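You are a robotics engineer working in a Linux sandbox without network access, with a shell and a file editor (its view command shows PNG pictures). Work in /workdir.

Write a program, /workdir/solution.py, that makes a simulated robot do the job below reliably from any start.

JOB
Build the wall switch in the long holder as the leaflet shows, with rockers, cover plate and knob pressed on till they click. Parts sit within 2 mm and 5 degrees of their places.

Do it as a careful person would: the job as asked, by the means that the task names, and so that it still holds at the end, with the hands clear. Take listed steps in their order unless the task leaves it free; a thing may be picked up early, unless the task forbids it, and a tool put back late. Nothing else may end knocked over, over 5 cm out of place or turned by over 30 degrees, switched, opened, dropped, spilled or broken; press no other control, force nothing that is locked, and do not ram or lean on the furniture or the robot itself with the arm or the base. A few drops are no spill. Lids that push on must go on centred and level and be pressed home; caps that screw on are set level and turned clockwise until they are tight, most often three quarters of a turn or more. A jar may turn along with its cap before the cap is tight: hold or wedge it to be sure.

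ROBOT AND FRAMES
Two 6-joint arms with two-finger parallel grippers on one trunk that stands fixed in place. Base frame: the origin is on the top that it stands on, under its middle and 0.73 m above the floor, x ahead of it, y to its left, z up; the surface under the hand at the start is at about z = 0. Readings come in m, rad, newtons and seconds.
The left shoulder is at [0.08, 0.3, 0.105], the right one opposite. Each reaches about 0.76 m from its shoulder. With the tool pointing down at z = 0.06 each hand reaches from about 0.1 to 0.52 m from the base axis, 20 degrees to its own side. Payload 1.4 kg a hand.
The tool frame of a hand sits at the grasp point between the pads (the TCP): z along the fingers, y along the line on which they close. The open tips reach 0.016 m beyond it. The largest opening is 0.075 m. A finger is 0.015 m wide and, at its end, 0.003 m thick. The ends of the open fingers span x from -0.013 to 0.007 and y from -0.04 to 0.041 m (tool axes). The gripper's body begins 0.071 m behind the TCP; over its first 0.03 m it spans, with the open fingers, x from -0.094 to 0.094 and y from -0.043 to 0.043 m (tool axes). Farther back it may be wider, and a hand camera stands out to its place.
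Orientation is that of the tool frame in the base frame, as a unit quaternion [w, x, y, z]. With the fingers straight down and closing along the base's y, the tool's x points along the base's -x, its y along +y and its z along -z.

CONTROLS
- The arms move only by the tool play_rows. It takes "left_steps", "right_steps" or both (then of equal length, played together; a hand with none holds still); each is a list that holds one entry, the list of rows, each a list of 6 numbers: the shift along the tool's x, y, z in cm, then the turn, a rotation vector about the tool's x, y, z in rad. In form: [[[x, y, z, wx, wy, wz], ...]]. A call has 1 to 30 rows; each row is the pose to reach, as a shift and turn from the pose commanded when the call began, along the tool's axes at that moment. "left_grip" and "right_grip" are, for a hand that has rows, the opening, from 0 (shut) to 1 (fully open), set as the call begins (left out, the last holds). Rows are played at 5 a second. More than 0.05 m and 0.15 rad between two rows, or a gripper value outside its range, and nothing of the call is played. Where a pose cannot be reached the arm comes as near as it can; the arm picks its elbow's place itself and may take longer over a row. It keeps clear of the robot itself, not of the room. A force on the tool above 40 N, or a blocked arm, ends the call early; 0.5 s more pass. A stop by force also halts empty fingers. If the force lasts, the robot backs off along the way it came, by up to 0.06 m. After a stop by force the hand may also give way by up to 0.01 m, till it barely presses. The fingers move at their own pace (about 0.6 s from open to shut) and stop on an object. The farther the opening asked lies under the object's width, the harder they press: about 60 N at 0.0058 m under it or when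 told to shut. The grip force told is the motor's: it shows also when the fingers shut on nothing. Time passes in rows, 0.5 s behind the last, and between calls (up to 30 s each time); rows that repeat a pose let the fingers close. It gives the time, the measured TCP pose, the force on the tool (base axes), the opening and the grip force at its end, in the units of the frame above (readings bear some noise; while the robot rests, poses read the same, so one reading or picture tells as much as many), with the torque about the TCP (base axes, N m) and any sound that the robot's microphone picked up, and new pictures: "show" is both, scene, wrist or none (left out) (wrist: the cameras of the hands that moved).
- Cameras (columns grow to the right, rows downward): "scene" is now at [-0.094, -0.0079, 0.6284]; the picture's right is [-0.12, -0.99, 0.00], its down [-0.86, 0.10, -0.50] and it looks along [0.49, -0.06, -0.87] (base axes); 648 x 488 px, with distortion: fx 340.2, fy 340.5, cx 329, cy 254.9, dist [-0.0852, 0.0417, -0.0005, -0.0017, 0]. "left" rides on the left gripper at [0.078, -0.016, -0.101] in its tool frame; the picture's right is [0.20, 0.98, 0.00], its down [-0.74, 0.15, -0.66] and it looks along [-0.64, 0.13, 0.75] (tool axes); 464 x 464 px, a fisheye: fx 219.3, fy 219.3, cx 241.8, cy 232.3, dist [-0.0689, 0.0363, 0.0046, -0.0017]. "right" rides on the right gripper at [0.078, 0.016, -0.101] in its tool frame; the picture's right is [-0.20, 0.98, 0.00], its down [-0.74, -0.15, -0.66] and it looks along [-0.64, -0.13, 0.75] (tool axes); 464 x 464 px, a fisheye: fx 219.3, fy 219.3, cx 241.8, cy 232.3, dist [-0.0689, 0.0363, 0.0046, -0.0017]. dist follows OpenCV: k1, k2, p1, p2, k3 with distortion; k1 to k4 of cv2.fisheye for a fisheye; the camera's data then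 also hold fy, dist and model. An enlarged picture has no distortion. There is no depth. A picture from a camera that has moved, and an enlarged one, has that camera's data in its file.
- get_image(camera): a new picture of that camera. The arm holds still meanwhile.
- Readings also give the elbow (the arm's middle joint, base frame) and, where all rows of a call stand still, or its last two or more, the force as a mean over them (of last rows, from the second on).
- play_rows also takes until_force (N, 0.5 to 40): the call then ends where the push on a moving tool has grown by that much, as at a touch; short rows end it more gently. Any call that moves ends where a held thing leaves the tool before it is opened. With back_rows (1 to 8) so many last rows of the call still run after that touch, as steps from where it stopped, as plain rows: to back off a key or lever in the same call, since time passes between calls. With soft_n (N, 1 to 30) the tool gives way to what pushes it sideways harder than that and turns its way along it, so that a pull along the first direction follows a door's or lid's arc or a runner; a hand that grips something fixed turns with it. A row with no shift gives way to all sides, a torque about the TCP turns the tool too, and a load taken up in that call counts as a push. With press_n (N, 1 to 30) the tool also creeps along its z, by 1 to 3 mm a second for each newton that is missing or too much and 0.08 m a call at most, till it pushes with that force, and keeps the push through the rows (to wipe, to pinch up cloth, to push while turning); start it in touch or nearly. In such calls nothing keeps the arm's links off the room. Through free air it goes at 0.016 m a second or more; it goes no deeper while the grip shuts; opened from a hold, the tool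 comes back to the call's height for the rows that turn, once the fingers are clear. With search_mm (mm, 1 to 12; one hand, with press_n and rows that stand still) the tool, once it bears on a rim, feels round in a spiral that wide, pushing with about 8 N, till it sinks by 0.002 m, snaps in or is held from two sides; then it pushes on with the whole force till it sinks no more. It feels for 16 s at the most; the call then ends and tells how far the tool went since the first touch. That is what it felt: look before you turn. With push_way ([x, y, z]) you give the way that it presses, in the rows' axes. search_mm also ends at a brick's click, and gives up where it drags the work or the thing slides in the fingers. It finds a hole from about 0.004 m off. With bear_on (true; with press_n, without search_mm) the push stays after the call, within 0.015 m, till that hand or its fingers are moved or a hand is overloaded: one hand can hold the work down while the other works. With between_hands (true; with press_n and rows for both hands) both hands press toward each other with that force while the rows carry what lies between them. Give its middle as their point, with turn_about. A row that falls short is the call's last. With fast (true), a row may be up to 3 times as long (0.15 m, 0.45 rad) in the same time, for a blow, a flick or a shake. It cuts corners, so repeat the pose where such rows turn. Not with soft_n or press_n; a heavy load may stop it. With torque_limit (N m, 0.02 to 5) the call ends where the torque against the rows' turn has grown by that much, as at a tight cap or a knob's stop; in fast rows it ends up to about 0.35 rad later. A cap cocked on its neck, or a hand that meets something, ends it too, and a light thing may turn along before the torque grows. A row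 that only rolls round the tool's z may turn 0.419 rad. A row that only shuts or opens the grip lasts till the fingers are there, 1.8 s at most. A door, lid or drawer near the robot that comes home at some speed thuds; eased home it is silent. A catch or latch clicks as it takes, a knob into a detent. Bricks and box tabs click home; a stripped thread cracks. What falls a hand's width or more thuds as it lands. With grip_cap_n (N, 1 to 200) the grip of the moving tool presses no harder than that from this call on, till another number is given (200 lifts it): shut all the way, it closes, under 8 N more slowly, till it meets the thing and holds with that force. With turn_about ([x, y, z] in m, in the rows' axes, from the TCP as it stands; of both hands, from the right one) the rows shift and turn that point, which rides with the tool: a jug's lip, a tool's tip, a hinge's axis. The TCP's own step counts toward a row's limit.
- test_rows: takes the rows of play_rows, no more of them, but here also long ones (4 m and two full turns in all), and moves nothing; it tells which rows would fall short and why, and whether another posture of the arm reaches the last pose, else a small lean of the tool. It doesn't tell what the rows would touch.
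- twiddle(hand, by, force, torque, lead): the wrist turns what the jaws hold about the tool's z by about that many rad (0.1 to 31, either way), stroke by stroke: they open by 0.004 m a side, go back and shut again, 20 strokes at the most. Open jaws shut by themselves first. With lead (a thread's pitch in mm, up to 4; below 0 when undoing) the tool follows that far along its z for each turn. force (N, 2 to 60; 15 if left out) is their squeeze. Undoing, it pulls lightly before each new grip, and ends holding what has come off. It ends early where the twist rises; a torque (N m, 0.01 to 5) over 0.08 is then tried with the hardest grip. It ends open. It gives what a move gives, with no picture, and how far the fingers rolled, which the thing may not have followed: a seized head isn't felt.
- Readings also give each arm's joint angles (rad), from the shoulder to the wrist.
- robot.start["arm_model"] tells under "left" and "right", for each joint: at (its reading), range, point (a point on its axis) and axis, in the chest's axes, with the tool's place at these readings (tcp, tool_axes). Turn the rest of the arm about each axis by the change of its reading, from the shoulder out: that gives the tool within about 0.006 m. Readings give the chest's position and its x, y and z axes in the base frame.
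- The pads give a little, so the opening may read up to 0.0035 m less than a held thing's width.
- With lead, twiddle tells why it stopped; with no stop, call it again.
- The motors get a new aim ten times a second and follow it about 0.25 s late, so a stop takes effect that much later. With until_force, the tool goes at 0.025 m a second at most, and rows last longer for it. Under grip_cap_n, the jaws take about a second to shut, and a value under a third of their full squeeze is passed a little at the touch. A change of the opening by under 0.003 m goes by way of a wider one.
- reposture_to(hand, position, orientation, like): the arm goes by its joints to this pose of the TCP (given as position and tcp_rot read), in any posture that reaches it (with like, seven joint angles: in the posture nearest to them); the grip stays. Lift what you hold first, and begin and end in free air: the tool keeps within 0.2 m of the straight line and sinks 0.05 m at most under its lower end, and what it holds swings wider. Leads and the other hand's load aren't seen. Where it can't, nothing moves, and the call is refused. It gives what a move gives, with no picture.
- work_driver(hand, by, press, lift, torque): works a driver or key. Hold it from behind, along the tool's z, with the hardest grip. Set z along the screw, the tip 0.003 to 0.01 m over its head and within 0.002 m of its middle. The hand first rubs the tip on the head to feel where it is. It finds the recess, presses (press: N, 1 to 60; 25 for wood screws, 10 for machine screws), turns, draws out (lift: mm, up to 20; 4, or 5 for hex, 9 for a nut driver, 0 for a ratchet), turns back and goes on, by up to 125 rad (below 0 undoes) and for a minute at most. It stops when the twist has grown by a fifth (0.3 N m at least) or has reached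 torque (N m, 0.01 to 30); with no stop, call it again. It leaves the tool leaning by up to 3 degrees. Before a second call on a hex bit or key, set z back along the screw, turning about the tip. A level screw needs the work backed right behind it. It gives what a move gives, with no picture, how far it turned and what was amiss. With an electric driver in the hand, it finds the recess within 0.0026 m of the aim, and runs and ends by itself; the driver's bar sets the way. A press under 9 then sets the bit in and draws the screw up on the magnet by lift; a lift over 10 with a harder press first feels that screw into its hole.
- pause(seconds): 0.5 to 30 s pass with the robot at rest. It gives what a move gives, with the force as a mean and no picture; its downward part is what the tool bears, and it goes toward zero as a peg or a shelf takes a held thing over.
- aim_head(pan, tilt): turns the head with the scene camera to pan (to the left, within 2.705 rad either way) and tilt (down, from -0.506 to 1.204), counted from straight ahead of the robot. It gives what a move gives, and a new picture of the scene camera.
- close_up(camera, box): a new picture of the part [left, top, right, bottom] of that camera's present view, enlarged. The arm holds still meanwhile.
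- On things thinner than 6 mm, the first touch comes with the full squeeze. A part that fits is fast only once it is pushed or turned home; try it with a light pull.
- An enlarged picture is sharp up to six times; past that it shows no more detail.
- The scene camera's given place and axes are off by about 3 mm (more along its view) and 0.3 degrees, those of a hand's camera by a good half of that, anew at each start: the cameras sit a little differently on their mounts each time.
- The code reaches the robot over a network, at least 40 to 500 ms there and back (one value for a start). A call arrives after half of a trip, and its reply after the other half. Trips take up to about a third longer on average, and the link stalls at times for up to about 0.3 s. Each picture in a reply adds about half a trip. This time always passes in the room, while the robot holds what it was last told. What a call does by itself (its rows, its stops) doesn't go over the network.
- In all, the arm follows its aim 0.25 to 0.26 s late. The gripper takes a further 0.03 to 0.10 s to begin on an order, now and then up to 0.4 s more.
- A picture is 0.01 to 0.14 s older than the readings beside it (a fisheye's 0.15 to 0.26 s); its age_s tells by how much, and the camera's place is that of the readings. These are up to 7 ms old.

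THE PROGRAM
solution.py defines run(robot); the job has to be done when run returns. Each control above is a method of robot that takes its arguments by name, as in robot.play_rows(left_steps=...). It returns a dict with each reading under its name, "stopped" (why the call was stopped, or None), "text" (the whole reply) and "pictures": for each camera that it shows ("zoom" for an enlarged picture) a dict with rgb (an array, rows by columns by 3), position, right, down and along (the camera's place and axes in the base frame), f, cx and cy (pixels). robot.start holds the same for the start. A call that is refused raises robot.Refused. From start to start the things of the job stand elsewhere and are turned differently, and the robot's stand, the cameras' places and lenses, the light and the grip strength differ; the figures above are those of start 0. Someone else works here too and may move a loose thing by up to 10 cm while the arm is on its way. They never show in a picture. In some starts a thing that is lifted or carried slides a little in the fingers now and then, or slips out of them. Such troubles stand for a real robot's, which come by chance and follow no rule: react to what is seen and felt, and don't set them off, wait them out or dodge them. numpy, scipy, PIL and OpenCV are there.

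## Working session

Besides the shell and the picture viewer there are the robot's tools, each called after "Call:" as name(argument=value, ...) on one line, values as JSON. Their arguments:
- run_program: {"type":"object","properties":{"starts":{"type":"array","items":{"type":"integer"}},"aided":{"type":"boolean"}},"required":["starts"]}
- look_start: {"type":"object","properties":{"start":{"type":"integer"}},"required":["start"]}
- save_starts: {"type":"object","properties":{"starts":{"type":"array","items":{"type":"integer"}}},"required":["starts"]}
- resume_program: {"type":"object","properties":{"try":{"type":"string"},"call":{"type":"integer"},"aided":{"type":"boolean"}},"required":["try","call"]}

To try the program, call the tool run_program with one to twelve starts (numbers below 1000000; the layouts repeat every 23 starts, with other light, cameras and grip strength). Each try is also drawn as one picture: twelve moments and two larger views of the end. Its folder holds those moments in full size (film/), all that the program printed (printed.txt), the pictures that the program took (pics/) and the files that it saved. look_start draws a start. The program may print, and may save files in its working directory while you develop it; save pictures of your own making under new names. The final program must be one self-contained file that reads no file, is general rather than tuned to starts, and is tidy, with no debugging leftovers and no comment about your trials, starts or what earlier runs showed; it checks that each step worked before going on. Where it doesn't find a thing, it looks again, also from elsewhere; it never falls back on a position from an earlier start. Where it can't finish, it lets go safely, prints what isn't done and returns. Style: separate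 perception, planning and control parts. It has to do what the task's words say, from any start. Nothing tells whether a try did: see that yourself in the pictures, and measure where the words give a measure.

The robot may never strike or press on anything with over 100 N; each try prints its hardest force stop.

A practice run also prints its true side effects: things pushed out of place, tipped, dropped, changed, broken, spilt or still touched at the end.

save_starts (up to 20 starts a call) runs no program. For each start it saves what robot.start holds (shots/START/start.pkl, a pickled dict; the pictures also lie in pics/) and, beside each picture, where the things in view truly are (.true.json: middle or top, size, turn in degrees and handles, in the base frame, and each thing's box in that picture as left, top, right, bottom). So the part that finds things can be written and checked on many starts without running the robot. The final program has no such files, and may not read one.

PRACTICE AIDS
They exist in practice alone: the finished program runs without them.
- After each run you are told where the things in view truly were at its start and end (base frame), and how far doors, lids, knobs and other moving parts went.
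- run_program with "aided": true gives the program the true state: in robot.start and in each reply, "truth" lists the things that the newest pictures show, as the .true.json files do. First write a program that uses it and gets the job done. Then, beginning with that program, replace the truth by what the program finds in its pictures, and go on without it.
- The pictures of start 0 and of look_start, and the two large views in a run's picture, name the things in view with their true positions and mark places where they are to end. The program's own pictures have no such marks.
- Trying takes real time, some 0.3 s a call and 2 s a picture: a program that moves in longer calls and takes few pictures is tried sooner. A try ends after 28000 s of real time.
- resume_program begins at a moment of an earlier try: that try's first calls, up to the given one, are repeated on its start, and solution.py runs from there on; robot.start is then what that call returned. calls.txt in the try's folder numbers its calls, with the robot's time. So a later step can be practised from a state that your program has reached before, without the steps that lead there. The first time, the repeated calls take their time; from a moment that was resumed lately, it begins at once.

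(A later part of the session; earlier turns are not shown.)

```bash
cd /workdir && cat src/25_kit.py src/27_hand.py
```

```text
BAY_PITCH = 25.0


def holder_shape():
    size, top = (174.9, 95.1), 15.7
    shape = Shape(2.5).block(size, top, 5.6, 0.2).fill(size, 0, top - 5)
    shape.pocket((127.3, 54.9), top, 11)
    for sx, sy in itertools.product((-1, 1), repeat=2):
        shape.circle(6.8, top + 0.5, (sx * 79.6, sy * 40.6), weight=0.5)
    front = (0, -1, 0)
    label = [(x, -47.6, z) for x, z in ((-40.1, 3.2), (40.1, 3.2), (40.1, 11.9), (-40.1, 11.9))]
    for start, end in zip(label, label[1:] + label[:1]):
        shape.line(start, end, front, front, weight=0.5)
    return shape


def frame_shape():
    shape = Shape(2.0).block((126, 54), 12, 3.3, 0.2).fill((126, 54), 0, 12)
    for bay in range(4):
        shape.pocket((22.75, 40.75), 12, 3, ((bay - 1.5) * BAY_PITCH, 0), floor_weight=0.15)
    for side in (-1, 1):
        shape.circle(4.2, 12, (side * 56, 0))
    return shape


def body_shape():
    shape = Shape(1.0).block((22, 40), 19, 1.5, 0.4).fill((22, 40), 0, 19)
    return shape.pocket((13.8, 28.8), 19, 14, bevel=0.45)


def dimmer_shape():
    shape = Shape(1.0).block((22, 40), 19, 1.5, 0.4).fill((22, 40), 0, 19).fill((6, 6), 19, 29)
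    return shape.posts((5.9, 5.9), 19, 27.5, 2.95).circle(5.9, 28.8, wall=1, radius=1.4, weight=0.5)


def slider_shape():
    shape = Shape(0.8).block((12.9, 28), 10.4, 0.8, 0.25).fill((13, 28), 0, 10.6)
    shape.outline((6.9, 26.1), 10.5)
    for side in (-1, 1):
        shape.circle(4.9, 11, (0, side * 8.45), weight=0.5)
    return shape


def rocker_shape():
    size, half_x, half_y, crest, dip = (23.2, 40), 11.3, 19.75, 12.45, 9.25
    shape = Shape(1.0).posts(size, 0, 8, 1.0).fill(size, 0, 12)
    shape.outline(size, 0, trim=1, face=-1, wall=1, radius=0.4, weight=0.5)
    shape.line((-half_x, 0, dip), (half_x, 0, dip), weight=0.6)
    for sy in (-1, 1):
        slope = (0, sy * (dip - crest), half_y)
        shape.line((-half_x, sy * half_y, crest), (half_x, sy * half_y, crest), slope, (0, sy, 0), radius=0.2)
        for sx in (-1, 1):
            shape.line((sx * half_x, 0, dip), (sx * half_x, sy * half_y, crest), slope, (sx, 0, 0), radius=0.2)
    return shape


def cover_shape():
    shape = Shape(2.0).block((140, 60), 7.5, 5.3, 0.6).fill((140, 60), 0, 7.5)
    return shape.pocket((100.1, 41.9), 7.5, 0.3, bevel=0.4)


def knob_shape():
    shape = Shape(0.8).posts((21, 21), 0, 11, 10.5).fill((20, 20), 0, 15)
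    shape.circle(21.2, 12.0, wall=1, radius=1.0).circle(15.0, 15.3)
    return shape.circle(20.7, 0, face=-1, wall=1, radius=0.3, weight=0.7)


def leaflet_shape():
    """The leaning board with its grid of steps; the origin is the middle of its lower edge."""
    lean = rigid((60 * DEG, 0, 0), (0, 0, 3))
    face = lean[:3, 2]
    shape = Shape(8.0)
    upright = [((x, 0), (x, 302)) for x in (-210, 210)] + [((x, 9), (x, 271)) for x in (-201, -67, 67, 201)]
    level = [((-210, y), (210, y)) for y in (0, 302)] + [((-201, y), (201, y)) for y in (95.5, 183, 271)]
    for start, end in upright + level:
        shape.line(carry(lean, (*start, 0)), carry(lean, (*end, 0)), face, face)
    profile = ((-3, 0), (-3, 6), (148, 266), (156, 266), (190, 0))
    shape.solids.append(Solid(np.array([(x, y, z) for x in (-210, 210) for y, z in profile]) * MM))
    return shape


@dataclass(frozen=True)
class Tint:
    """The ranges of a colour: red and blue as logarithms of their ratio to green, and green itself."""
    red: tuple = (-0.13, 0.2)
    blue: tuple = (-0.27, 0.15)
    green: tuple = (0, 300)


@dataclass(frozen=True, eq=False)
class Kind:
    """A kind of part.  Its origin is the middle of its underside and it is fitted gripped across its y."""
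    name: str
    shape: Shape
    size_mm: tuple
    face_mm: float          # height of the top face
    patch_mm: tuple         # (x from, x to, y from, y to): where, mirrored, the top shows its colour
    tint: Tint
    tips_mm: float = 0.0    # how high above its underside the fingertips end
    entry_mm: float = 0.0   # how far above its seat it first meets what guides it
    clicks: bool = False
    round: bool = False

    @property
    def size(self):
        return np.array(self.size_mm) * MM

    @property
    def radius(self):
        return np.hypot(*self.size[:2]) / 2

    @property
    def large(self):
        return self.radius > 50 * MM

    @property
    def corners(self):
        return box_corners(self.size * (-0.5, -0.5, 0), self.size * (0.5, 0.5, 1))

    def solids(self, pose):
        return [solid.moved(pose) for solid in self.shape.solids]


GREY, WHITE, DARK = Tint(), Tint(green=(85, 300)), Tint((-0.25, 0.35), (-0.4, 0.3), (0, 150))
BLUE, RED = Tint((-1.5, -0.08), (0.08, 1.5)), Tint((0.3, 3), (-0.6, 0.3))
OCHRE, BRASS = Tint((-0.04, 0.45), (-1.0, -0.1)), Tint((-0.06, 0.7), (-2.5, -0.04))

HOLDER = Kind("holder", holder_shape(), (175, 95, 16), 15.7, (0, 70, 32, 44), GREY)
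FRAME = Kind("switch frame", frame_shape(), (126, 54, 12), 12, (0, 58, 22, 25.5), GREY, 4.5, 5)
BODY = Kind("switch body", body_shape(), (22, 40, 19), 19, (0, 9, 16, 18.5), BLUE, 9, 9)
DIMMER = Kind("dimmer module", dimmer_shape(), (22, 40, 29), 19, (0, 9, 10, 18), OCHRE, 9, 9)
SLIDER = Kind("contact slider", slider_shape(), (13, 28, 11), 10.4, (0, 2, 0, 4.5), BRASS, 4, 5)
RED_ROCKER = Kind("red rocker", rocker_shape(), (23.2, 40, 12.4), 11, (0, 9, 3, 17), RED, 3, 6, True)
WHITE_ROCKER = Kind("white rocker", RED_ROCKER.shape, (23.2, 40, 12.4), 11, (0, 9, 3, 17), WHITE, 3, 6, True)
COVER = Kind("cover plate", cover_shape(), (140, 60, 8), 7.5, (53, 66, 0, 26), WHITE, 1, 22, True)
KNOB = Kind("dimmer knob", knob_shape(), (21, 20.5, 15.3), 13, (6.2, 6.8, 6.2, 6.8), DARK, 4, 9, True, True)
LEAFLET = leaflet_shape()
TIP = 16 * MM
WIDEST = 75 * MM
FINGER_FRONT = 7.3
# Along a finger, in millimetres of the tool's axes: z, x of its slanted back, its thickness.
FINGER_PROFILE = ((16, -5, 2.6), (0, -20, 6.5), (-25, -40, 15), (-43, -60, 24), (-56, -94, 30), (-72, -94, 30))


def finger_sections(opening, side):
    """The four corners of each cross-section of one finger, in the tool's axes."""
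    return np.array([[(x, side * (opening / MM / 2 + out), z) for x in (FINGER_FRONT, back) for out in (0, thick)]
                     for z, back, thick in FINGER_PROFILE]) * MM


FINGER_SOLIDS = {side: [Solid(finger_sections(0, side)[rows].reshape(-1, 3)) for rows in ([0, 1], [1, 2, 3], [3, 4, 5])]
                 for side in (-1, 1)}
PALM = Solid(box_corners((-94, -55, -110), (10, 55, -66)) * MM)


def hand_solids(opening):
    return [PALM] + [solid.moved(flat(y=side * opening / 2))
                     for side, solids in FINGER_SOLIDS.items() for solid in solids]


def between_pads(hold):
    """A part's pose in the tool's axes as the pads leave it: in the middle between them, and square to them."""
    axes = hold[:3, :3].T
    across = max([*axes, *-axes], key=lambda axis: axis[1])
    turn = rigid(np.cross(across, (0, 1, 0)))[:3, :3] @ hold[:3, :3]
    return rigid(turn, hold[:3, 3] * (1, 0, 1))


def finger_skin():
    """Points spread over the outside and the edges of a shut finger on the tool's +y side."""
    sections = finger_sections(0, 1)
    levels = np.vstack([np.linspace(low, high, count, endpoint=False)
                        for low, high, count in zip(sections, sections[1:], (4, 4, 1, 1, 1))])
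    outside = np.linspace(levels[:, 1], levels[:, 3], 4).reshape(-1, 3)
    return np.vstack([outside, levels[:, 0], levels[:, 2]])


FINGER_SKIN = finger_skin()
WRIST_BALLS = balls_of([(-0.044, 0, z) for z in (-0.11, -0.145, -0.18)], 0.038)


def hand_balls(opening, camera, load=()):
    """The hand, its camera and the points of a load as balls in the tool's axes."""
    finger = FINGER_SKIN + (0, opening / 2, 0)
    points = np.vstack([finger, finger * (1, -1, 1), PALM.corners, np.reshape(load, (-1, 3))])
    return np.vstack([balls_of(points, 0), WRIST_BALLS, balls_of(camera + (0.006, 0, -0.01), 0.03)])


def fingers_shape(opening):
    """The fingers' outline as the hand's own camera sees it, in the tool's axes."""
    shape = Shape(0.6)
    front, end = (1, 0, 0), (0, 0, 1)
    for side in (-1, 1):
        def at(x, out, z):
            return x, side * (opening / MM / 2 + out), z
        inner = (0, -side, 0)
        shape.line(at(FINGER_FRONT, 0.5, 16), at(FINGER_FRONT, 2.0, 16), front, end, radius=1.5, weight=4)
        shape.line(at(FINGER_FRONT, 3.13, 14), at(FINGER_FRONT, 5.59, 0), front, (0, side, 0))
        shape.line(at(FINGER_FRONT, 6.46, -8), at(FINGER_FRONT, 11.66, -22), front, (0, side, 0.3), weight=0.5)
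        shape.line(at(5, 0.23, 16), at(-3, 0.24, 16), end, inner)
        shape.line(at(-8, 0.24, 13), at(-26, 0.77, -7), (-1, 0, 1), inner, weight=0.5)
    return shape
```

```bash
cd /workdir && cat src/30_view.py src/40_detect.py
```

```text
# ======================================================================================
# Perception
# ======================================================================================

class View:
    """One picture with its lens and the camera's pose."""

    def __init__(self, picture):
        self.rgb = np.ascontiguousarray(picture["rgb"])
        self.height, self.width = self.rgb.shape[:2]
        left, _, right = np.linalg.svd(np.array([picture[k] for k in ("right", "down", "along")], float).T)
        self.pose = rigid(left @ right, picture["position"])
        self.focal = np.array([picture["f"], picture.get("fy", picture["f"])], float)
        self.centre = np.array([picture["cx"], picture["cy"]], float)
        self.model = picture.get("model")
        self.dist = picture.get("dist")
        self.tone = cv2.GaussianBlur(self.rgb.astype(np.float32), (0, 0), 0.7)

    def pixels(self, points):
        """Where points given in the camera's axes show."""
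        points = np.asarray(points, float)
        side, depth = points[..., :2], points[..., 2:]
        if self.model == "fisheye":
            angle = np.arctan2(np.linalg.norm(side, axis=-1, keepdims=True), depth)
            bend = sum(k * np.minimum(angle, 1.5) ** (2 * n + 2) for n, k in enumerate(self.dist))
            plane = unit(side) * angle * (1 + bend)
        else:
            plane = side / np.maximum(depth, 1e-3)
            if self.dist is not None:
                k1, k2, p1, p2, k3 = self.dist
                x, y = plane[..., :1], plane[..., 1:]
                r2 = np.minimum(x * x + y * y, 4.0)
                plane = plane * (1 + k1 * r2 + k2 * r2 ** 2 + k3 * r2 ** 3) + np.concatenate(
                    [2 * p1 * x * y + p2 * (r2 + 2 * x * x), p1 * (r2 + 2 * y * y) + 2 * p2 * x * y], -1)
        return plane * self.focal + self.centre

    def shows(self, pixels, border=2.0):
        """Which of these pixel positions lie in the picture."""
        size = np.array([self.width - 1, self.height - 1])
        inside = ((pixels >= border) & (pixels <= size - border)).all(axis=-1)
        if self.model == "fisheye":
            inside &= np.linalg.norm(pixels - self.centre, axis=-1) < self.width / 2 - border
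        return inside

    @staticmethod
    def lookup(image, pixels):
        """The image's values at a two-dimensional array of pixel positions."""
        return cv2.remap(image, pixels.astype(np.float32), None, cv2.INTER_LINEAR,
                         borderMode=cv2.BORDER_REPLICATE)

    def edges_across(self, pixels, normals, reach):
        """Offsets and strengths of the edges met along each normal within a reach in pixels."""
        steps = np.arange(-reach - 2, reach + 3)
        line = pixels[:, None] + steps[None, :, None] * normals[:, None]
        aside = 1.5 * (normals[:, ::-1] * (1, -1))[:, None]
        before, on, after = (self.lookup(self.tone, line + k * aside) for k in (-1, 0, 1))
        profile = (before + on + after) / 3
        slope = np.linalg.norm(profile[:, 2:] - profile[:, :-2], axis=2) / 2
        level = profile[:, 2:-2] + 30
        contrast = np.linalg.norm((profile[:, 3:-1] - profile[:, 1:-3]) / level, axis=2) / 2
        askew = np.linalg.norm((after - before)[:, 2:-2] / level, axis=2) / 3
        low, mid, high = slope[:, :-2], slope[:, 1:-1], slope[:, 2:]
        peak = (mid > low) & (mid >= high) & self.shows(line[:, 2:-2], 1.0)
        offsets = steps[2:-2] + 0.5 * (high - low) / np.maximum(2 * mid - low - high, 1e-6) * peak
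        return offsets, np.maximum(contrast - 1.2 * askew - 0.006, 0) * peak


@dataclass
class Trace:
    """The samples of a shape that a view shows."""
    index: np.ndarray
    places: np.ndarray
    weights: np.ndarray
    pixels: np.ndarray
    normals: np.ndarray
    share: float


@dataclass
class Fit:
    """A shape's pose in the camera's axes, how sure it is, and how well the picture bears it out."""
    pose: np.ndarray
    information: np.ndarray
    support: float
    share: float


def trace(view, shape, pose, screens=()):
    """Projects a shape at a pose in the camera's axes; screens are (solid, margin) in those axes."""
    places, directions, weights = shape.seen_from(inverse(pose)[:3, 3])
    index = np.flatnonzero(weights > 0)
    points = carry(pose, places[index])
    pixels = view.pixels(points)
    keep = view.shows(pixels) & (points[:, 2] > 0.01)
    for solid, margin in screens:
        keep &= ~solid.hides(np.zeros(3), points, margin)
    index, points, pixels = index[keep], points[keep], pixels[keep]
    along = unit(view.pixels(points + 0.2 * MM * directions[index] @ pose[:3, :3].T) - pixels)
    return Trace(index, places[index], weights[index], pixels, along[:, ::-1] * (1, -1),
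                 weights[index].sum() / max(weights.sum(), 1e-9))


def sensitivity(view, pose, traced):
    """How each sample moves along its normal, in pixels, with the six offsets of the pose."""
    points = carry(pose, traced.places)
    step = 0.01 * MM
    pull = np.stack([((view.pixels(points + step * axis) - traced.pixels) * traced.normals).sum(1) / step
                     for axis in pose[:3, :3].T], axis=1)
    return np.hstack([pull, np.cross(traced.places, pull)])


def match_edges(view, traced, blur):
    """For each sample the offset to the edge that it most likely belongs to, and the belief in it."""
    offsets, strengths = view.edges_across(traced.pixels, traced.normals, int(2.5 * blur + 1.5))
    likeness = strengths * np.exp(-0.5 * (offsets / blur) ** 2)
    total = likeness.sum(1)
    return (likeness * offsets).sum(1) / (total + 1e-9), total / (total + 0.012)


def fit_shape(view, shape, expected, sureness, start=None, screens=(), blurs=(4, 3, 2, 1.5, 1.2, 1, 1, 1)):
    """Fits a shape's edges to a picture, given an expected pose and that pose's information matrix."""
    pose = expected if start is None else start
    information = np.zeros((6, 6))
    for blur in blurs:
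        traced = trace(view, shape, pose, screens)
        if len(traced.index) < 8:
            return Fit(pose, np.zeros((6, 6)), 0.0, 0.0)
        misses, belief = match_edges(view, traced, blur)
        rates = sensitivity(view, pose, traced)
        weighted = rates * (traced.weights * belief / (2.0 * blur) ** 2)[:, None]
        information = weighted.T @ rates
        drift = offset_of(inverse(expected) @ pose)
        pose = nudged(pose, np.linalg.solve(information + sureness, weighted.T @ misses - sureness @ drift))
    return Fit(pose, information, *support_of(view, shape, pose, screens))


def support_of(view, shape, pose, screens=()):
    """The share of the shape's shown edges that the picture has too, and the share that is shown."""
    traced = trace(view, shape, pose, screens)
    if len(traced.index) < 8:
        return 0.0, 0.0
    offsets, strengths = view.edges_across(traced.pixels, traced.normals, 3)
    slack = np.clip(0.3 * MM * view.focal[0] / np.linalg.norm(carry(pose, traced.places), axis=1), 1.0, 2.5)
    best = (strengths * (np.abs(offsets) < slack[:, None])).max(axis=1)
    return float(np.average(np.minimum(best / 0.012, 1.0), weights=traced.weights)), traced.share


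def sureness_of(shift, height, tilt, yaw):
    """The information matrix of a pose with these spreads."""
    return np.diag(1.0 / np.array([shift, shift, height, tilt, tilt, yaw]) ** 2)


def edge_field(tone, spread=1.0):
    """Edge directions as complex numbers of doubled angle, near 1 in size on a clear edge."""
    gx = cv2.Sobel(tone, cv2.CV_32F, 1, 0, scale=1 / 8) / (tone + 30)
    gy = cv2.Sobel(tone, cv2.CV_32F, 0, 1, scale=1 / 8) / (tone + 30)
    xx, yy, xy = (gx * gx).sum(2), (gy * gy).sum(2), (gx * gy).sum(2)
    energy = xx + yy
    level = 0.5 * energy + 0.5 * cv2.dilate(energy, np.ones((3, 3), np.uint8)) + 0.03 ** 2
    return (cv2.GaussianBlur((xx - yy) / level, (0, 0), spread)
            + 1j * cv2.GaussianBlur(2 * xy / level, (0, 0), spread)).astype(np.complex64)


class Matcher:
    """Slides edge templates over an edge field."""

    def __init__(self, edges, margin):
        self.size = tuple(fft.next_fast_len(n + margin) for n in edges.shape)
        self.spectrum = fft.fft2(edges, self.size)

    def scores(self, pixels, normals, weights):
        """The template's score for each shift, as rows by columns; negative shifts wrap round."""
        template = np.zeros(self.size, np.complex64)
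        columns, rows = np.rint(pixels).astype(int).T
        np.add.at(template, (rows % self.size[0], columns % self.size[1]),
                  weights / weights.sum() * (normals[:, 0] + 1j * normals[:, 1]) ** 2)
        return fft.ifft2(self.spectrum * np.conj(fft.fft2(template))).real


def peaks_of(scores, count, radius, least):
    """(score, row, column) of the best local maxima."""
    scores = np.ascontiguousarray(scores, np.float32)
    tops = (scores >= cv2.dilate(scores, np.ones((2 * radius + 1,) * 2, np.uint8))) & (scores > least)
    return sorted(((scores[r, c], r, c) for r, c in zip(*np.nonzero(tops))), reverse=True)[:count]


def seek_shape(view, shape, expected, sureness, reach, screens=(), variants=((0,) * 6,), tries=3):
    """Fits a shape that may lie up to a reach aside from where it is expected."""
    distance = np.linalg.norm(expected[:3, 3])
    scale = view.focal[0] / distance
    shrink = int(np.clip(round(0.7 * MM * scale), 1, 4))
    span = int(reach * scale / shrink) + 1
    tone = cv2.resize(view.tone, None, fx=1 / shrink, fy=1 / shrink, interpolation=cv2.INTER_AREA)
    matcher = Matcher(edge_field(tone), 2 * span)
    shifts = np.arange(-span, span + 1)
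    guesses = []
    for variant in variants:
        pose = nudged(expected, variant)
        traced = trace(view, shape, pose, screens)
        if len(traced.index) < 8:
            continue
        scores = matcher.scores((traced.pixels + 0.5) / shrink - 0.5, traced.normals, traced.weights)
        middle = carry(pose, np.average(traced.places, axis=0, weights=traced.weights))
        rates = np.stack([view.pixels(middle + MM * axis) - view.pixels(middle) for axis in np.eye(3)], 1) / MM
        for score, row, column in peaks_of(scores[np.ix_(shifts, shifts)], 2, 2, 0.02):
            move = np.linalg.pinv(rates) @ (shrink * shifts[[column, row]])
            guesses.append((score, rigid(shift=move) @ pose))
    guesses.sort(key=lambda guess: -guess[0])
    blurs = (1.8 * shrink, 1.5 * shrink, 1.2 * shrink, max(shrink, 1.2), max(0.7 * shrink, 1.2), 1.2, 1, 1, 1)
    fits = [fit_shape(view, shape, expected, sureness, start, screens, blurs)
            for start in [pose for _, pose in guesses[:tries]] + [expected]]
    return max(fits, key=lambda fit: fit.support * min(1.0, fit.share / max(fits[-1].share, 1e-3) + 0.2))
@dataclass(eq=False)
class Sighting:
    """A part found lying on the bench."""
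    kind: Kind
    pose: np.ndarray
    support: float
    failed_grasps: list = field(default_factory=list)


LYING = sureness_of(10 * MM, 0.01 * MM, 0.01 * DEG, 10 * DEG)
ROUGHLY_LYING = sureness_of(10 * MM, 3 * MM, 1.5 * DEG, 10 * DEG)


def colour_at(view, pose, patch_mm, height_mm):
    """Median colour of a level patch, mirrored into all four quarters of a part posed in the camera's axes."""
    xs, ys = (np.outer((-1, 1), np.linspace(*patch_mm[k:k + 2], 4)).ravel() for k in (0, 2))
    points = np.array([(x, y, height_mm) for x in xs for y in ys]) * MM
    return np.median(view.lookup(view.tone, view.pixels(carry(pose, points))[None])[0], axis=0) + 4


def colour_fits(view, kind, pose):
    red, green, blue = colour_at(view, pose, kind.patch_mm, kind.face_mm)
    values = (np.log(red / green), np.log(blue / green), green)
    return all(low <= value <= high for value, (low, high) in zip(values, astuple(kind.tint)))


class TopView:
    """A picture redrawn as seen from straight above, in which top faces keep their outlines."""

    HEIGHT = 13 * MM

    def __init__(self, view, middle, half, cell):
        self.view, self.cell = view, cell
        ticks = np.arange(-half, half, cell)
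        grid = np.stack(np.meshgrid(middle[0] + ticks, middle[1] + ticks), axis=-1)
        pixels = view.pixels(carry(inverse(view.pose), np.insert(grid, 2, self.HEIGHT, axis=2)))
        shown = view.shows(pixels)
        x, y, width, height = cv2.boundingRect(shown.astype(np.uint8))
        crop = np.s_[y:y + max(height, 2), x:x + max(width, 2)]
        self.grid, self.shown = grid[crop], shown[crop]
        per_cell = cell * view.focal[0] / np.linalg.norm(view.pose[:3, 3] - (*middle[:2], 0))
        tone = view.lookup(cv2.GaussianBlur(view.tone, (0, 0), max(0.3, 0.45 * per_cell)), pixels[crop])
        self.matcher = Matcher(edge_field(tone, 0.8) * self.shown, 24)

    def guesses(self, kind, count, least):
        """Level poses at which a kind's top face may lie, the likeliest first."""
        eye, face = self.view.pose[:3, 3], kind.face_mm * MM
        places, directions, weights = kind.shape.seen_from(100 * UP)
        top = (weights > 0.2) & (np.abs(places[:, 2] - face) < 3.5 * MM)
        growth = (eye[2] - self.HEIGHT) / (eye[2] - face)
        yaws = [0.0] if kind.round else np.arange(0, np.pi, 2.2 * self.cell / kind.radius)
        rows, columns = self.shown.shape
        best, best_yaw = np.zeros((rows, columns), np.float32), np.zeros((rows, columns))
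        for yaw in yaws:
            turn = flat(yaw=yaw)[:2, :2].T
            scores = self.matcher.scores(places[top, :2] @ turn * growth / self.cell,
                                         unit(directions[top, 1::-1] * (1, -1)) @ turn, weights[top])
            better = scores[:rows, :columns] > best
            best[better], best_yaw[better] = scores[:rows, :columns][better], yaw
        return [flat(*(eye[:2] + (self.grid[r, c] - eye[:2]) / growth), 0, best_yaw[r, c])
                for _, r, c in peaks_of(best * self.shown, count, 3, least)]


def find_parts(view, kinds, middle, half, screens=(), least=0.7, sureness=LYING):
    """The parts of these kinds that a picture shows standing on the bench within a square."""
    to_camera = inverse(view.pose)
    tops, found = {}, []
    for kind in kinds:
        cell = 2 * MM if kind.large else 0.9 * MM
        if cell not in tops:
            tops[cell] = TopView(view, middle, half, cell)
        guesses = [to_camera @ guess for guess in tops[cell].guesses(kind, 40, 0.07)]
        for guess in [guess for guess in guesses if colour_fits(view, kind, guess)][:25 if kind.large else 8]:
            blur = max(1.5, 1.2 * cell * view.focal[0] / np.linalg.norm(guess[:3, 3]))
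            fit = fit_shape(view, kind.shape, guess, sureness, screens=screens, blurs=np.geomspace(blur, 0.9, 6))
            if fit.support > least and fit.share > 0.75 and colour_fits(view, kind, fit.pose):
                pose = view.pose @ fit.pose
                found.append(Sighting(kind, flat(*pose[:2, 3], 0, yaw_of(pose)), fit.support * fit.share ** 0.3))
    return distinct(found)


def overlap(first, second):
    """Whether two sightings claim the same spot."""
    return any((np.abs(carry(inverse(a.pose), b.pose[:3, 3])[:2]) < a.kind.size[:2] / 2 + 3 * MM).all()
               for a, b in ((first, second), (second, first)))


def distinct(sightings):
    """Of sightings that claim the same spot, keeps the best."""
    kept = []
    for sighting in sorted(sightings, key=lambda s: -s.support - 4 * s.kind.radius):
        if not any(overlap(sighting, other) for other in kept):
            kept.append(sighting)
    return kept
```

```bash
cd /workdir && cat src/45_estimate.py src/50_kinematics.py src/55_steps.py
```

```text
def transfer(pose):
    """The matrix that restates six small offsets, given in a pose's axes, in the axes it is given in."""
    turn = pose[:3, :3]
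    return np.block([[turn, np.cross(pose[:3, 3], turn.T).T], [np.zeros((3, 3)), turn]])


def spread_of(shift, height, tilt, yaw):
    """The covariance of a pose with these spreads."""
    return np.diag(np.array([shift, shift, height, tilt, tilt, yaw]) ** 2)


class ReadingError:
    """A Kalman filter for how far a hand truly lies from where its motors read it.

    Each joint has a lasting offset, one that changes with the posture and one that changes
    with every move; a last shift stands for the scene camera's own error.
    """

    SPREADS = np.concatenate([[0.02, 0.02, 0.03, 0.05, 0.05, 0.05], [0.005, 0.006, 0.008, 0.012, 0.012, 0.012],
                              [0.001, 0.001, 0.001, 0.003, 0.003, 0.004], [0.003, 0.003, 0.002]])
    TRAVELS = np.repeat([np.inf, 1.5, 0.02, np.inf], [6, 6, 6, 3])

    def __init__(self, linkage, angles):
        self.linkage, self.angles = linkage, angles
        self.state = np.zeros(len(self.SPREADS))
        self.covariance = np.diag(self.SPREADS ** 2)
        shift = self.effect(angles)[:3]
        gain = self.covariance @ shift.T @ np.linalg.inv(shift @ self.covariance @ shift.T + np.eye(3) * 0.007 ** 2)
        self.covariance -= gain @ shift @ self.covariance

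    def effect(self, angles):
        rates = self.linkage.rates(angles)
        tool = self.linkage.forward(angles)[0]
        return np.hstack([rates, rates, rates, np.vstack([tool[:3, :3].T, np.zeros((3, 3))])])

    def offset(self, angles):
        """The true tool pose's offset from the read one."""
        return self.effect(angles) @ (self.state * self.fading(angles))

    def as_read(self, tool):
        """What the motors will read when the tool truly has this pose."""
        angles = self.linkage.angles_for(nudged(tool, -self.offset(self.angles)))
        return tool @ inverse(nudged(np.eye(4), self.offset(self.angles if angles is None else angles)))

    def fading(self, angles):
        return np.exp(-np.linalg.norm(angles - self.angles) / self.TRAVELS)

    def follow(self, angles):
        fading = self.fading(angles) * np.exp(-0.003 / self.TRAVELS)
        self.state *= fading
        self.covariance = self.covariance * np.outer(fading, fading) + np.diag(self.SPREADS ** 2 * (1 - fading ** 2))
        self.angles = angles

    def loosen(self):
        """Allows for the give of the joints under a push."""
        self.covariance += np.diag((4 * self.SPREADS * (self.TRAVELS < 0.1)) ** 2)

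    def spread_at(self, tool_in_thing):
        """How unsure the hand's pose makes a thing's seen pose, in the thing's axes."""
        effect = transfer(tool_in_thing) @ self.effect(self.angles)
        return effect @ self.covariance @ effect.T

    def correct(self, tool_in_thing, surprise, before, after):
        """Takes in that a thing was seen off by a surprise, whose spread fell from before to after."""
        gain = self.covariance @ (transfer(tool_in_thing) @ self.effect(self.angles)).T @ np.linalg.inv(before)
        self.state -= gain @ surprise
        self.covariance -= gain @ (before - after) @ gain.T
# ======================================================================================
# Planning
# ======================================================================================

def downward(x, y, z, heading):
    """A tool pose with the fingers straight down and the camera's side toward a heading."""
    return flat(x, y, z, heading) @ rigid((np.pi, 0, 0))


class Linkage:
    """An arm's kinematics: a turning foot, three pitch joints, a wrist swing and a roll."""

    JOINTS = [0, 1, 3, 4, 5, 6]

    def __init__(self, model, chest):
        self.rest = np.array(model["at"])[self.JOINTS]
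        self.limits = np.array(model["range"])[self.JOINTS]
        self.points = carry(chest, np.array(model["point"])[self.JOINTS])
        self.axes = unit(np.array(model["axis"])[self.JOINTS]) @ chest[:3, :3].T
        axes = Rotation.from_matrix(np.array(model["tool_axes"])).as_matrix()
        tools = [chest @ rigid(turn, model["tcp"]) for turn in (axes, axes.T)]
        self.tool = max(tools, key=lambda tool: abs(tool[:3, 2] @ self.axes[5]))
        self.foot, shoulder, elbow, knuckle = self.points[:4]
        wrist = self.points[5] + self.axes[5] * ((self.points[4] - self.points[5]) @ self.axes[5])
        self.wrist_in_tool = carry(inverse(self.tool), wrist)
        self.shoulder = np.array([np.linalg.norm((shoulder - self.foot)[:2]), shoulder[2]])
        self.lengths = np.linalg.norm(np.diff([shoulder, elbow, knuckle, wrist], axis=0), axis=1)
        self.side = np.sign(self.axes[0, 2])
        self.zero = np.zeros(6)
        self.zero = self.rest - self.angles_for(self.tool)

    def forward(self, angles):
        """The tool's pose, and a point on and the direction of each joint's axis."""
        motion, points, axes = np.eye(4), [], []
        for point, axis, change in zip(self.points, self.axes, angles - self.rest):
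            points.append(carry(motion, point))
            axes.append(motion[:3, :3] @ axis)
            turn = rigid(axis * change)[:3, :3]
            motion = motion @ rigid(turn, point - turn @ point)
        return motion @ self.tool, np.array(points), np.array(axes)

    def rates(self, angles):
        """How the tool moves, along and about its own axes, with each joint."""
        tool, points, axes = self.forward(angles)
        return np.vstack([(np.cross(axes, tool[:3, 3] - points) @ tool[:3, :3]).T, (axes @ tool[:3, :3]).T])

    def angles_for(self, tool):
        """The elbow-up joint angles for a tool pose, or None where the arm is too short."""
        wrist = carry(tool, self.wrist_in_tool)
        out = wrist - self.foot
        bearing = np.arctan2(out[1], out[0])
        x_axis, _, z_axis = (flat(yaw=-bearing) @ tool)[:3, :3].T
        pitch = np.pi + np.arctan2(-z_axis[0], -z_axis[2])
        swing_axis = np.array([np.cos(pitch), 0, -np.sin(pitch)])
        roll = np.arctan2(np.linalg.det([swing_axis, x_axis, z_axis]), swing_axis @ x_axis)
        upper, fore, neck = self.lengths
        span = (np.hypot(*out[:2]), wrist[2]) - self.shoulder - neck * np.array([np.sin(pitch), np.cos(pitch)])
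        cosine = (span @ span - upper ** 2 - fore ** 2) / (2 * upper * fore)
        if abs(cosine) > 1:
            return None
        bend = np.arccos(cosine)
        lean = np.arctan2(*span) - np.arctan2(fore * np.sin(bend), upper + fore * cosine)
        return self.zero + (self.side * bearing, lean, bend, pitch - lean - bend,
                            -self.side * np.arcsin(z_axis[1]), self.side * roll)

    def slack(self, tool):
        """How far the tightest joint stays from its end, or the elbow from straight; negative if beyond."""
        angles = self.angles_for(tool)
        if angles is None:
            return -1.0
        return min((angles - self.limits[:, 0]).min(), (self.limits[:, 1] - angles).min(),
                   0.5 * (angles[2] - self.zero[2] - 0.2))
@dataclass(eq=False)
class Seat:
    """One step of the leaflet: a kind of part, and its place on the part that takes it."""
    kind: Kind
    base: "Seat | None"
    x_mm: float
    z_mm: float
    pose: "np.ndarray | None" = None     # where the part sits, once it is in

    @property
    def place(self):
        return self.base.pose @ flat(self.x_mm * MM, 0, self.z_mm * MM)

    @property
    def stack(self):
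        """The seats from the holder up to this one."""
        return (self.base.stack if self.base else []) + [self]


def leaflet_steps(holder_pose):
    """The holder and then the thirteen parts in the leaflet's order; x runs right as seen from the label."""
    holder = Seat(HOLDER, None, 0, 0, holder_pose)
    frame = Seat(FRAME, holder, 0, 11)
    modules = [Seat(kind, frame, (bay - 1.5) * BAY_PITCH, 3) for bay, kind in enumerate((BODY, BODY, BODY, DIMMER))]
    sliders = [Seat(SLIDER, body, 0, 14) for body in modules[:3]]
    rockers = [Seat(kind, slider, 0, 5) for kind, slider in zip((RED_ROCKER, WHITE_ROCKER, WHITE_ROCKER), sliders)]
    return [holder, frame, *modules, *sliders, *rockers, Seat(COVER, frame, 0, 12), Seat(KNOB, modules[3], 0, 20)]


class Bench:
    """What is known to stand on the bench.  Its constants are in the holder's axes."""

    WORK_AREA = np.array([(-0.46, -0.34), (0.45, 0.28)])
    KEEP_OUT = {"wall": ((-2, 0.42, -1), (2, 1, 2)), "sill": ((-0.16, 0.36, 0.18), (2, 1, 0.34)),
                "shelf": ((-2, -2, -1), (-0.64, 1, 2)), "other kit": ((0.53, -0.2, 0), (2, 1, 0.11)),
                "other leaflet": ((0.5, 0.19, 0), (2, 1, 0.28))}

    def __init__(self, holder, leaflet):
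        self.holder, self.leaflet = holder, leaflet
        self.seats = leaflet_steps(holder)
        self.loose = []
        self.furniture = [Solid(box_corners(*box)).moved(holder) for box in self.KEEP_OUT.values()]
        self.board = LEAFLET.solids[0].moved(leaflet)

    @property
    def filled(self):
        return [seat for seat in self.seats if seat.pose is not None]

    @property
    def empty(self):
        return [seat for seat in self.seats if seat.pose is None]

    @property
    def missing(self):
        """The kinds of which fewer parts have been found than are still to be fitted."""
        needed, found = [seat.kind for seat in self.empty], [part.kind for part in self.loose]
        return [kind for kind in dict.fromkeys(needed) if found.count(kind) < needed.count(kind)]

    def covers(self, point, margin=0.0):
        """Whether a point lies in the work area, grown by a margin."""
        spot = carry(inverse(self.holder), (*point[:2], 0))[:2]
        return (spot > self.WORK_AREA[0] - margin).all() and (spot < self.WORK_AREA[1] + margin).all()

    def note(self, sightings):
        """Takes in parts that were seen; they replace what was thought to lie there."""
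        taken = Obstacles([self.board, *HOLDER.solids(self.holder)])
        fresh = [part for part in distinct(sightings) if self.covers(part.pose[:3, 3])
                 and taken.clearance(balls_of([part.pose[:3, 3] + 5 * MM * UP], 0)) > 0]
        self.loose = fresh + [old for old in self.loose if not any(overlap(old, new) for new in fresh)]

    def solids(self, without=()):
        """Everything that an arm has to keep clear of, but for the given parts and seats."""
        things = [thing for thing in self.loose + self.filled if thing not in without]
        return [*self.furniture, self.board.grown(6 * MM),
                *(solid for thing in things for solid in thing.kind.solids(thing.pose))]
```

```bash
cd /workdir && cat src/57_plan.py
```

```text
def grasp_of(kind, turn, lean=0.0):
    """The tool's pose in a part's axes: turned about the upright, leaning toward the camera's side."""
    tips = kind.tips_mm * MM + 5 * MM * abs(np.sin(lean))
    return downward(0, 0, tips, turn) @ rigid((0, -lean, 0)) @ rigid(shift=(1.5 * MM, 0, -TIP))


def width_of(kind, grasp):
    return np.abs(grasp[:3, 1]) @ kind.size if not kind.round else kind.size[1]


def limb(start, end, radius):
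    """A solid round a stretch."""
    rays = unit([ray for ray in itertools.product((-1, 0, 1), repeat=3) if np.count_nonzero(ray) == 2])
    return Solid(np.vstack([start + 1.25 * radius * rays, end + 1.25 * radius * rays]))


@dataclass
class Leg:
    """One arm's errand: a part, how it is gripped, and its turn in its seat or else its spot on the bench."""
    arm: "Arm"
    part: Sighting
    grasp: np.ndarray
    opening: float
    cost: float
    turn: "np.ndarray | None" = None
    spot: "np.ndarray | None" = None


class Planner:
    """Chooses arms, grasps and routes."""

    TRAVEL_TIPS = 85 * MM
    FITTING_LEANS = np.array([0, 8, 16, 22]) * DEG
    RELAY_LEANS = np.array([0, 12, -12, 22, -22, 32, 42]) * DEG
    RELAY_COST = 3.5
    POLE = [limb(np.array([0.005, 0, -0.04]), np.array([0.005, 0, -0.02]), 0.06),
            limb(np.array([0.005, 0, 0]), np.array([-0.17, 0, 0.6]), 0.035)]

    def __init__(self, bench, arms):
        self.bench, self.arms = bench, arms
        feet = [arm.linkage.foot * (1, 1, 0) for arm in arms]
        self.mounts = self.POLE + [limb(foot, foot + 0.105 * UP, 0.042) for foot in feet]
        self.plates = [Solid(foot + box_corners((-0.037, -0.102, -0.01), (0.037, 0.102, 0.004))) for foot in feet]

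    def obstacles(self, arm, without=()):
        return Obstacles(self.bench.solids(without) + self.mounts)

    @staticmethod
    def clearance(arm, tool, opening, obstacles, load=()):
        """How far the arm, its hand and the points of a load stay from the obstacles and from each other."""
        angles = arm.linkage.angles_for(tool)
        if angles is None:
            return -1.0
        shoulder, elbow, knuckle = arm.linkage.forward(angles)[1][1:4]
        hand = hand_balls(opening, arm.mount[:3, 3], load)
        hand[:, :3] = carry(tool, hand[:, :3])
        upper_arm = np.linspace(shoulder, elbow, 8)
        own = (np.linalg.norm(hand[:, None, :3] - upper_arm, axis=2).min(axis=1) - hand[:, 3]).min() - 0.038
        return min(own, obstacles.clearance(np.vstack([hand, balls_of(np.linspace(elbow, knuckle, 5), 0.05)])))

    def strain(self, arm, tool, rise, opening, obstacles):
        """The cost of working at a tool pose and up to a rise above it; infinite where the arm cannot."""
        slack = min(arm.slack(tool), arm.slack(raised(tool, rise)))
        room = self.clearance(arm, tool, opening, obstacles) if slack > 0.05 else -1.0
        if room < -1 * MM:
            return np.inf
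        return 15 * max(0.0, 0.18 - slack) + 4 * max(0.0, 1 - room / (5 * MM))

    def pickups(self, arm, part, turns, leans):
        """The ways in which an arm can pick a part up, the easiest first."""
        obstacles = self.obstacles(arm, [part])
        legs = []
        for turn, lean in itertools.product(np.arange(12) * 30 * DEG if part.kind.round else turns, leans):
            grasp = grasp_of(part.kind, turn, lean)
            if any(side == arm.side and np.allclose(grasp, tried) for side, tried in part.failed_grasps):
                continue
            options = []
            for gap, extra in ((8 * MM, 0.0), (4.5 * MM, 1.0)):
                opening = min(WIDEST, width_of(part.kind, grasp) + 2 * gap)
                cost = extra + self.strain(arm, part.pose @ grasp, 40 * MM, opening, obstacles)
                options.append(Leg(arm, part, grasp, opening, cost + abs(lean) / (20 * DEG) + (lean / (18 * DEG)) ** 2))
            legs.append(min(options, key=cost_of))
        return sorted((leg for leg in legs if leg.cost < np.inf), key=cost_of)

    def fitting(self, arm, part, seat):
        """The easiest leg that takes a part straight to its seat, or None."""
        obstacles = self.obstacles(arm, [part, *self.bench.filled])
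        legs = []
        for leg in self.pickups(arm, part, (0, np.pi), self.FITTING_LEANS):
            for heading in (0, np.pi):
                turn = flat(yaw=heading - yaw_of(leg.grasp))
                tool = seat.place @ turn @ leg.grasp
                cost = self.strain(arm, tool, (seat.kind.entry_mm + 32) * MM, leg.opening, obstacles)
                legs.append(replace(leg, turn=turn, cost=leg.cost + cost))
        return min((leg for leg in legs if leg.cost < np.inf), key=cost_of, default=None)

    def free_spots(self, part, near):
        """Level poses with room for a part and the fingers, those nearest to a point first."""
        obstacles = Obstacles(self.bench.solids([part]) + self.mounts + self.plates)
        half = part.kind.size[:2] / 2
        footprint = [(x, y, 2 * MM) for x in np.linspace(-half[0], half[0], 9 if part.kind.large else 3)
                     for y in np.linspace(-half[1], half[1], 4)]
        spots = [spot for spot in itertools.product(np.arange(0.06, 0.55, 0.02), np.arange(-0.44, 0.45, 0.02))
                 if self.bench.covers(spot, -30 * MM - part.kind.radius)]
        spots.sort(key=lambda spot: np.linalg.norm(spot - near[:2]))
        for room in (22 * MM, 12 * MM):
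            for spot, yaw in itertools.product(spots, np.arange(6) * 30 * DEG):
                pose = flat(*spot, 0, yaw)
                if obstacles.clearance(balls_of(carry(pose, footprint), 0)) > room:
                    yield pose

    def setting_down(self, leg, spot):
        """A leg completed by the easier way of setting its part down on a spot."""
        obstacles = self.obstacles(leg.arm, [leg.part])
        places = [spot @ flat(yaw=turn) for turn in (0, np.pi)]
        return min((replace(leg, spot=place,
                            cost=leg.cost + self.strain(leg.arm, place @ leg.grasp, 40 * MM, leg.opening, obstacles))
                    for place in places), key=cost_of)

    def parking_for(self, arm):
        """A pose on the bench where an arm can stand the part that it holds."""
        part = Sighting(arm.held, arm.tool @ arm.hold, 1.0)
        leg = Leg(arm, part, inverse(arm.hold), min(WIDEST, arm.opening + 12 * MM), 0.0)
        near = 0.55 * self.bench.holder[:3, 3] + 0.45 * arm.linkage.foot
        legs = (self.setting_down(leg, spot) for spot in self.free_spots(part, near))
        return next((leg.spot for leg in legs if leg.cost < 1), None)

    def relay(self, part, seat):
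        """The easiest leg that moves a part to a spot from which it can be fitted, or None."""
        turns = np.arange(0, 360, 180 if part.kind.large else 90) * DEG
        pickups = sorted((leg for arm in self.arms for leg in self.pickups(arm, part, turns, self.RELAY_LEANS)[:5]),
                         key=cost_of)
        between = np.mean([arm.linkage.foot for arm in self.arms], axis=0) + (0.17, 0, 0)
        legs = []
        for spot in itertools.islice(self.free_spots(part, between), 600 if pickups else 0):
            onward = [self.fitting(arm, Sighting(part.kind, spot, 1.0), seat) for arm in self.arms]
            onward = min((leg.cost for leg in onward if leg), default=np.inf)
            if onward < self.RELAY_COST:
                leg = min((self.setting_down(leg, spot) for leg in pickups), key=cost_of)
                if leg.cost < np.inf:
                    legs.append(replace(leg, cost=leg.cost + onward + self.RELAY_COST))
            if len(legs) >= 12:
                break
        return min(legs, key=cost_of, default=None)

    def next_leg(self, seat):
        """The leg that best brings a part nearer to a seat, or None."""
        parts = [part for part in self.bench.loose if part.kind is seat.kind]
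        legs = [leg for part in parts for arm in self.arms if (leg := self.fitting(arm, part, seat))]
        if all(leg.cost > self.RELAY_COST for leg in legs):
            legs += [leg for part in parts if (leg := self.relay(part, seat))]
        return min(legs, key=cost_of, default=None)

    @staticmethod
    def drawn_in(arm, tool, radius):
        """A tool pose shifted toward the arm's foot till the wrist is within a radius of it."""
        out = (carry(tool, arm.linkage.wrist_in_tool) - arm.linkage.foot) * (1, 1, 0)
        return rigid(shift=unit(out) * min(0.0, radius - np.linalg.norm(out))) @ tool

    def aloft(self, arm, tool):
        """The pose at travelling height over a tool pose, drawn in where the arm is too short."""
        tool = raised(tool, max(0.0, self.TRAVEL_TIPS - carry(tool, (0, 0, TIP))[2]))
        options = [self.drawn_in(arm, tool, radius) for radius in np.arange(0.56, 0.36, -0.01)]
        return next((option for option in options if arm.slack(option) > 0.04), tool)

    @staticmethod
    def sweep(arm, first, last):
        """Tool poses after the first up to the last, with the joints turning evenly and the height held."""
        start, end = arm.linkage.angles_for(first), arm.linkage.angles_for(last)
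        if start is None or end is None:
            return [last]
        poses = []
        for share in np.linspace(0, 1, int(np.abs(end - start).max() / 0.13) + 2)[1:-1]:
            tool = arm.linkage.forward(start + share * (end - start))[0]
            poses.append(raised(tool, first[2, 3] + share * (last[2, 3] - first[2, 3]) - tool[2, 3]))
        return poses + [last]

    def route(self, arm, goal, load=()):
        """Tool poses that lead up, across and down to a goal, and the least clearance on the way across."""
        others = [limb(*ends, 0.05) for other in self.arms if other is not arm for ends in other.stretches]
        obstacles = Obstacles(self.bench.solids() + self.mounts + others)
        first, last = self.aloft(arm, arm.tool), self.aloft(arm, goal)
        enough = min(15 * MM, *(self.clearance(arm, end, WIDEST, obstacles, load) - MM for end in (first, last)))
        best = None
        for radius in (np.inf, 0.38, 0.32, 0.27, 0.23, 0.2):
            corners = [first, self.drawn_in(arm, first, radius), self.drawn_in(arm, last, radius), last]
            poses = [pose for ends in zip(corners, corners[1:]) for pose in self.sweep(arm, *ends)]
            room = min(self.clearance(arm, pose, WIDEST, obstacles, load) for pose in poses)
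            if best is None or room > best[1] + MM:
                best = [first, *poses, goal], room
            if room >= enough:
                break
        return best

    @staticmethod
    def high_pose(arm, bearing, radius, height):
        spot = arm.linkage.foot[:2] + radius * np.array([np.cos(bearing), np.sin(bearing)])
        return downward(*spot, height, bearing + np.pi)

    def attainable(self, arm, tools):
        """Those of these high poses that an arm can get to with room to spare."""
        obstacles = self.obstacles(arm)
        enough = min(8 * MM, self.clearance(arm, self.aloft(arm, arm.tool), WIDEST, obstacles) - 3 * MM)
        return (tool for tool in tools if arm.slack(tool) > 0.03
                and self.clearance(arm, tool, WIDEST, obstacles) > 12 * MM and self.route(arm, tool)[1] > enough)

    def lookouts(self, arm, bearings, radius):
        """High poses round an arm's foot; the bearings count in degrees, outward from straight ahead."""
        outward = DEG * np.sign(arm.linkage.foot[1])
        return self.attainable(arm, [self.high_pose(arm, bearing * outward, radius, 0.15) for bearing in bearings])

    def facing(self, arm, point):
        """A high pose from which a hand's camera sees a point on the bench."""
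        out = (point - arm.linkage.foot)[:2]
        tools = [self.high_pose(arm, np.arctan2(out[1], out[0]), min(np.linalg.norm(out) + 0.03, 0.42) - back, 0.11)
                 for back in (0, 0.03, 0.06, 0.1, 0.15)]
        return next(self.attainable(arm, tools), arm.tool)

    def rest_pose(self, arm):
        """Where an arm waits, out of the other's way and of the scene camera's view."""
        return next(self.lookouts(arm, (80, 60, 100, 40, 20, 0, -15, -30, -45, -60), 0.2), arm.tool)


def cost_of(leg):
    return leg.cost
```

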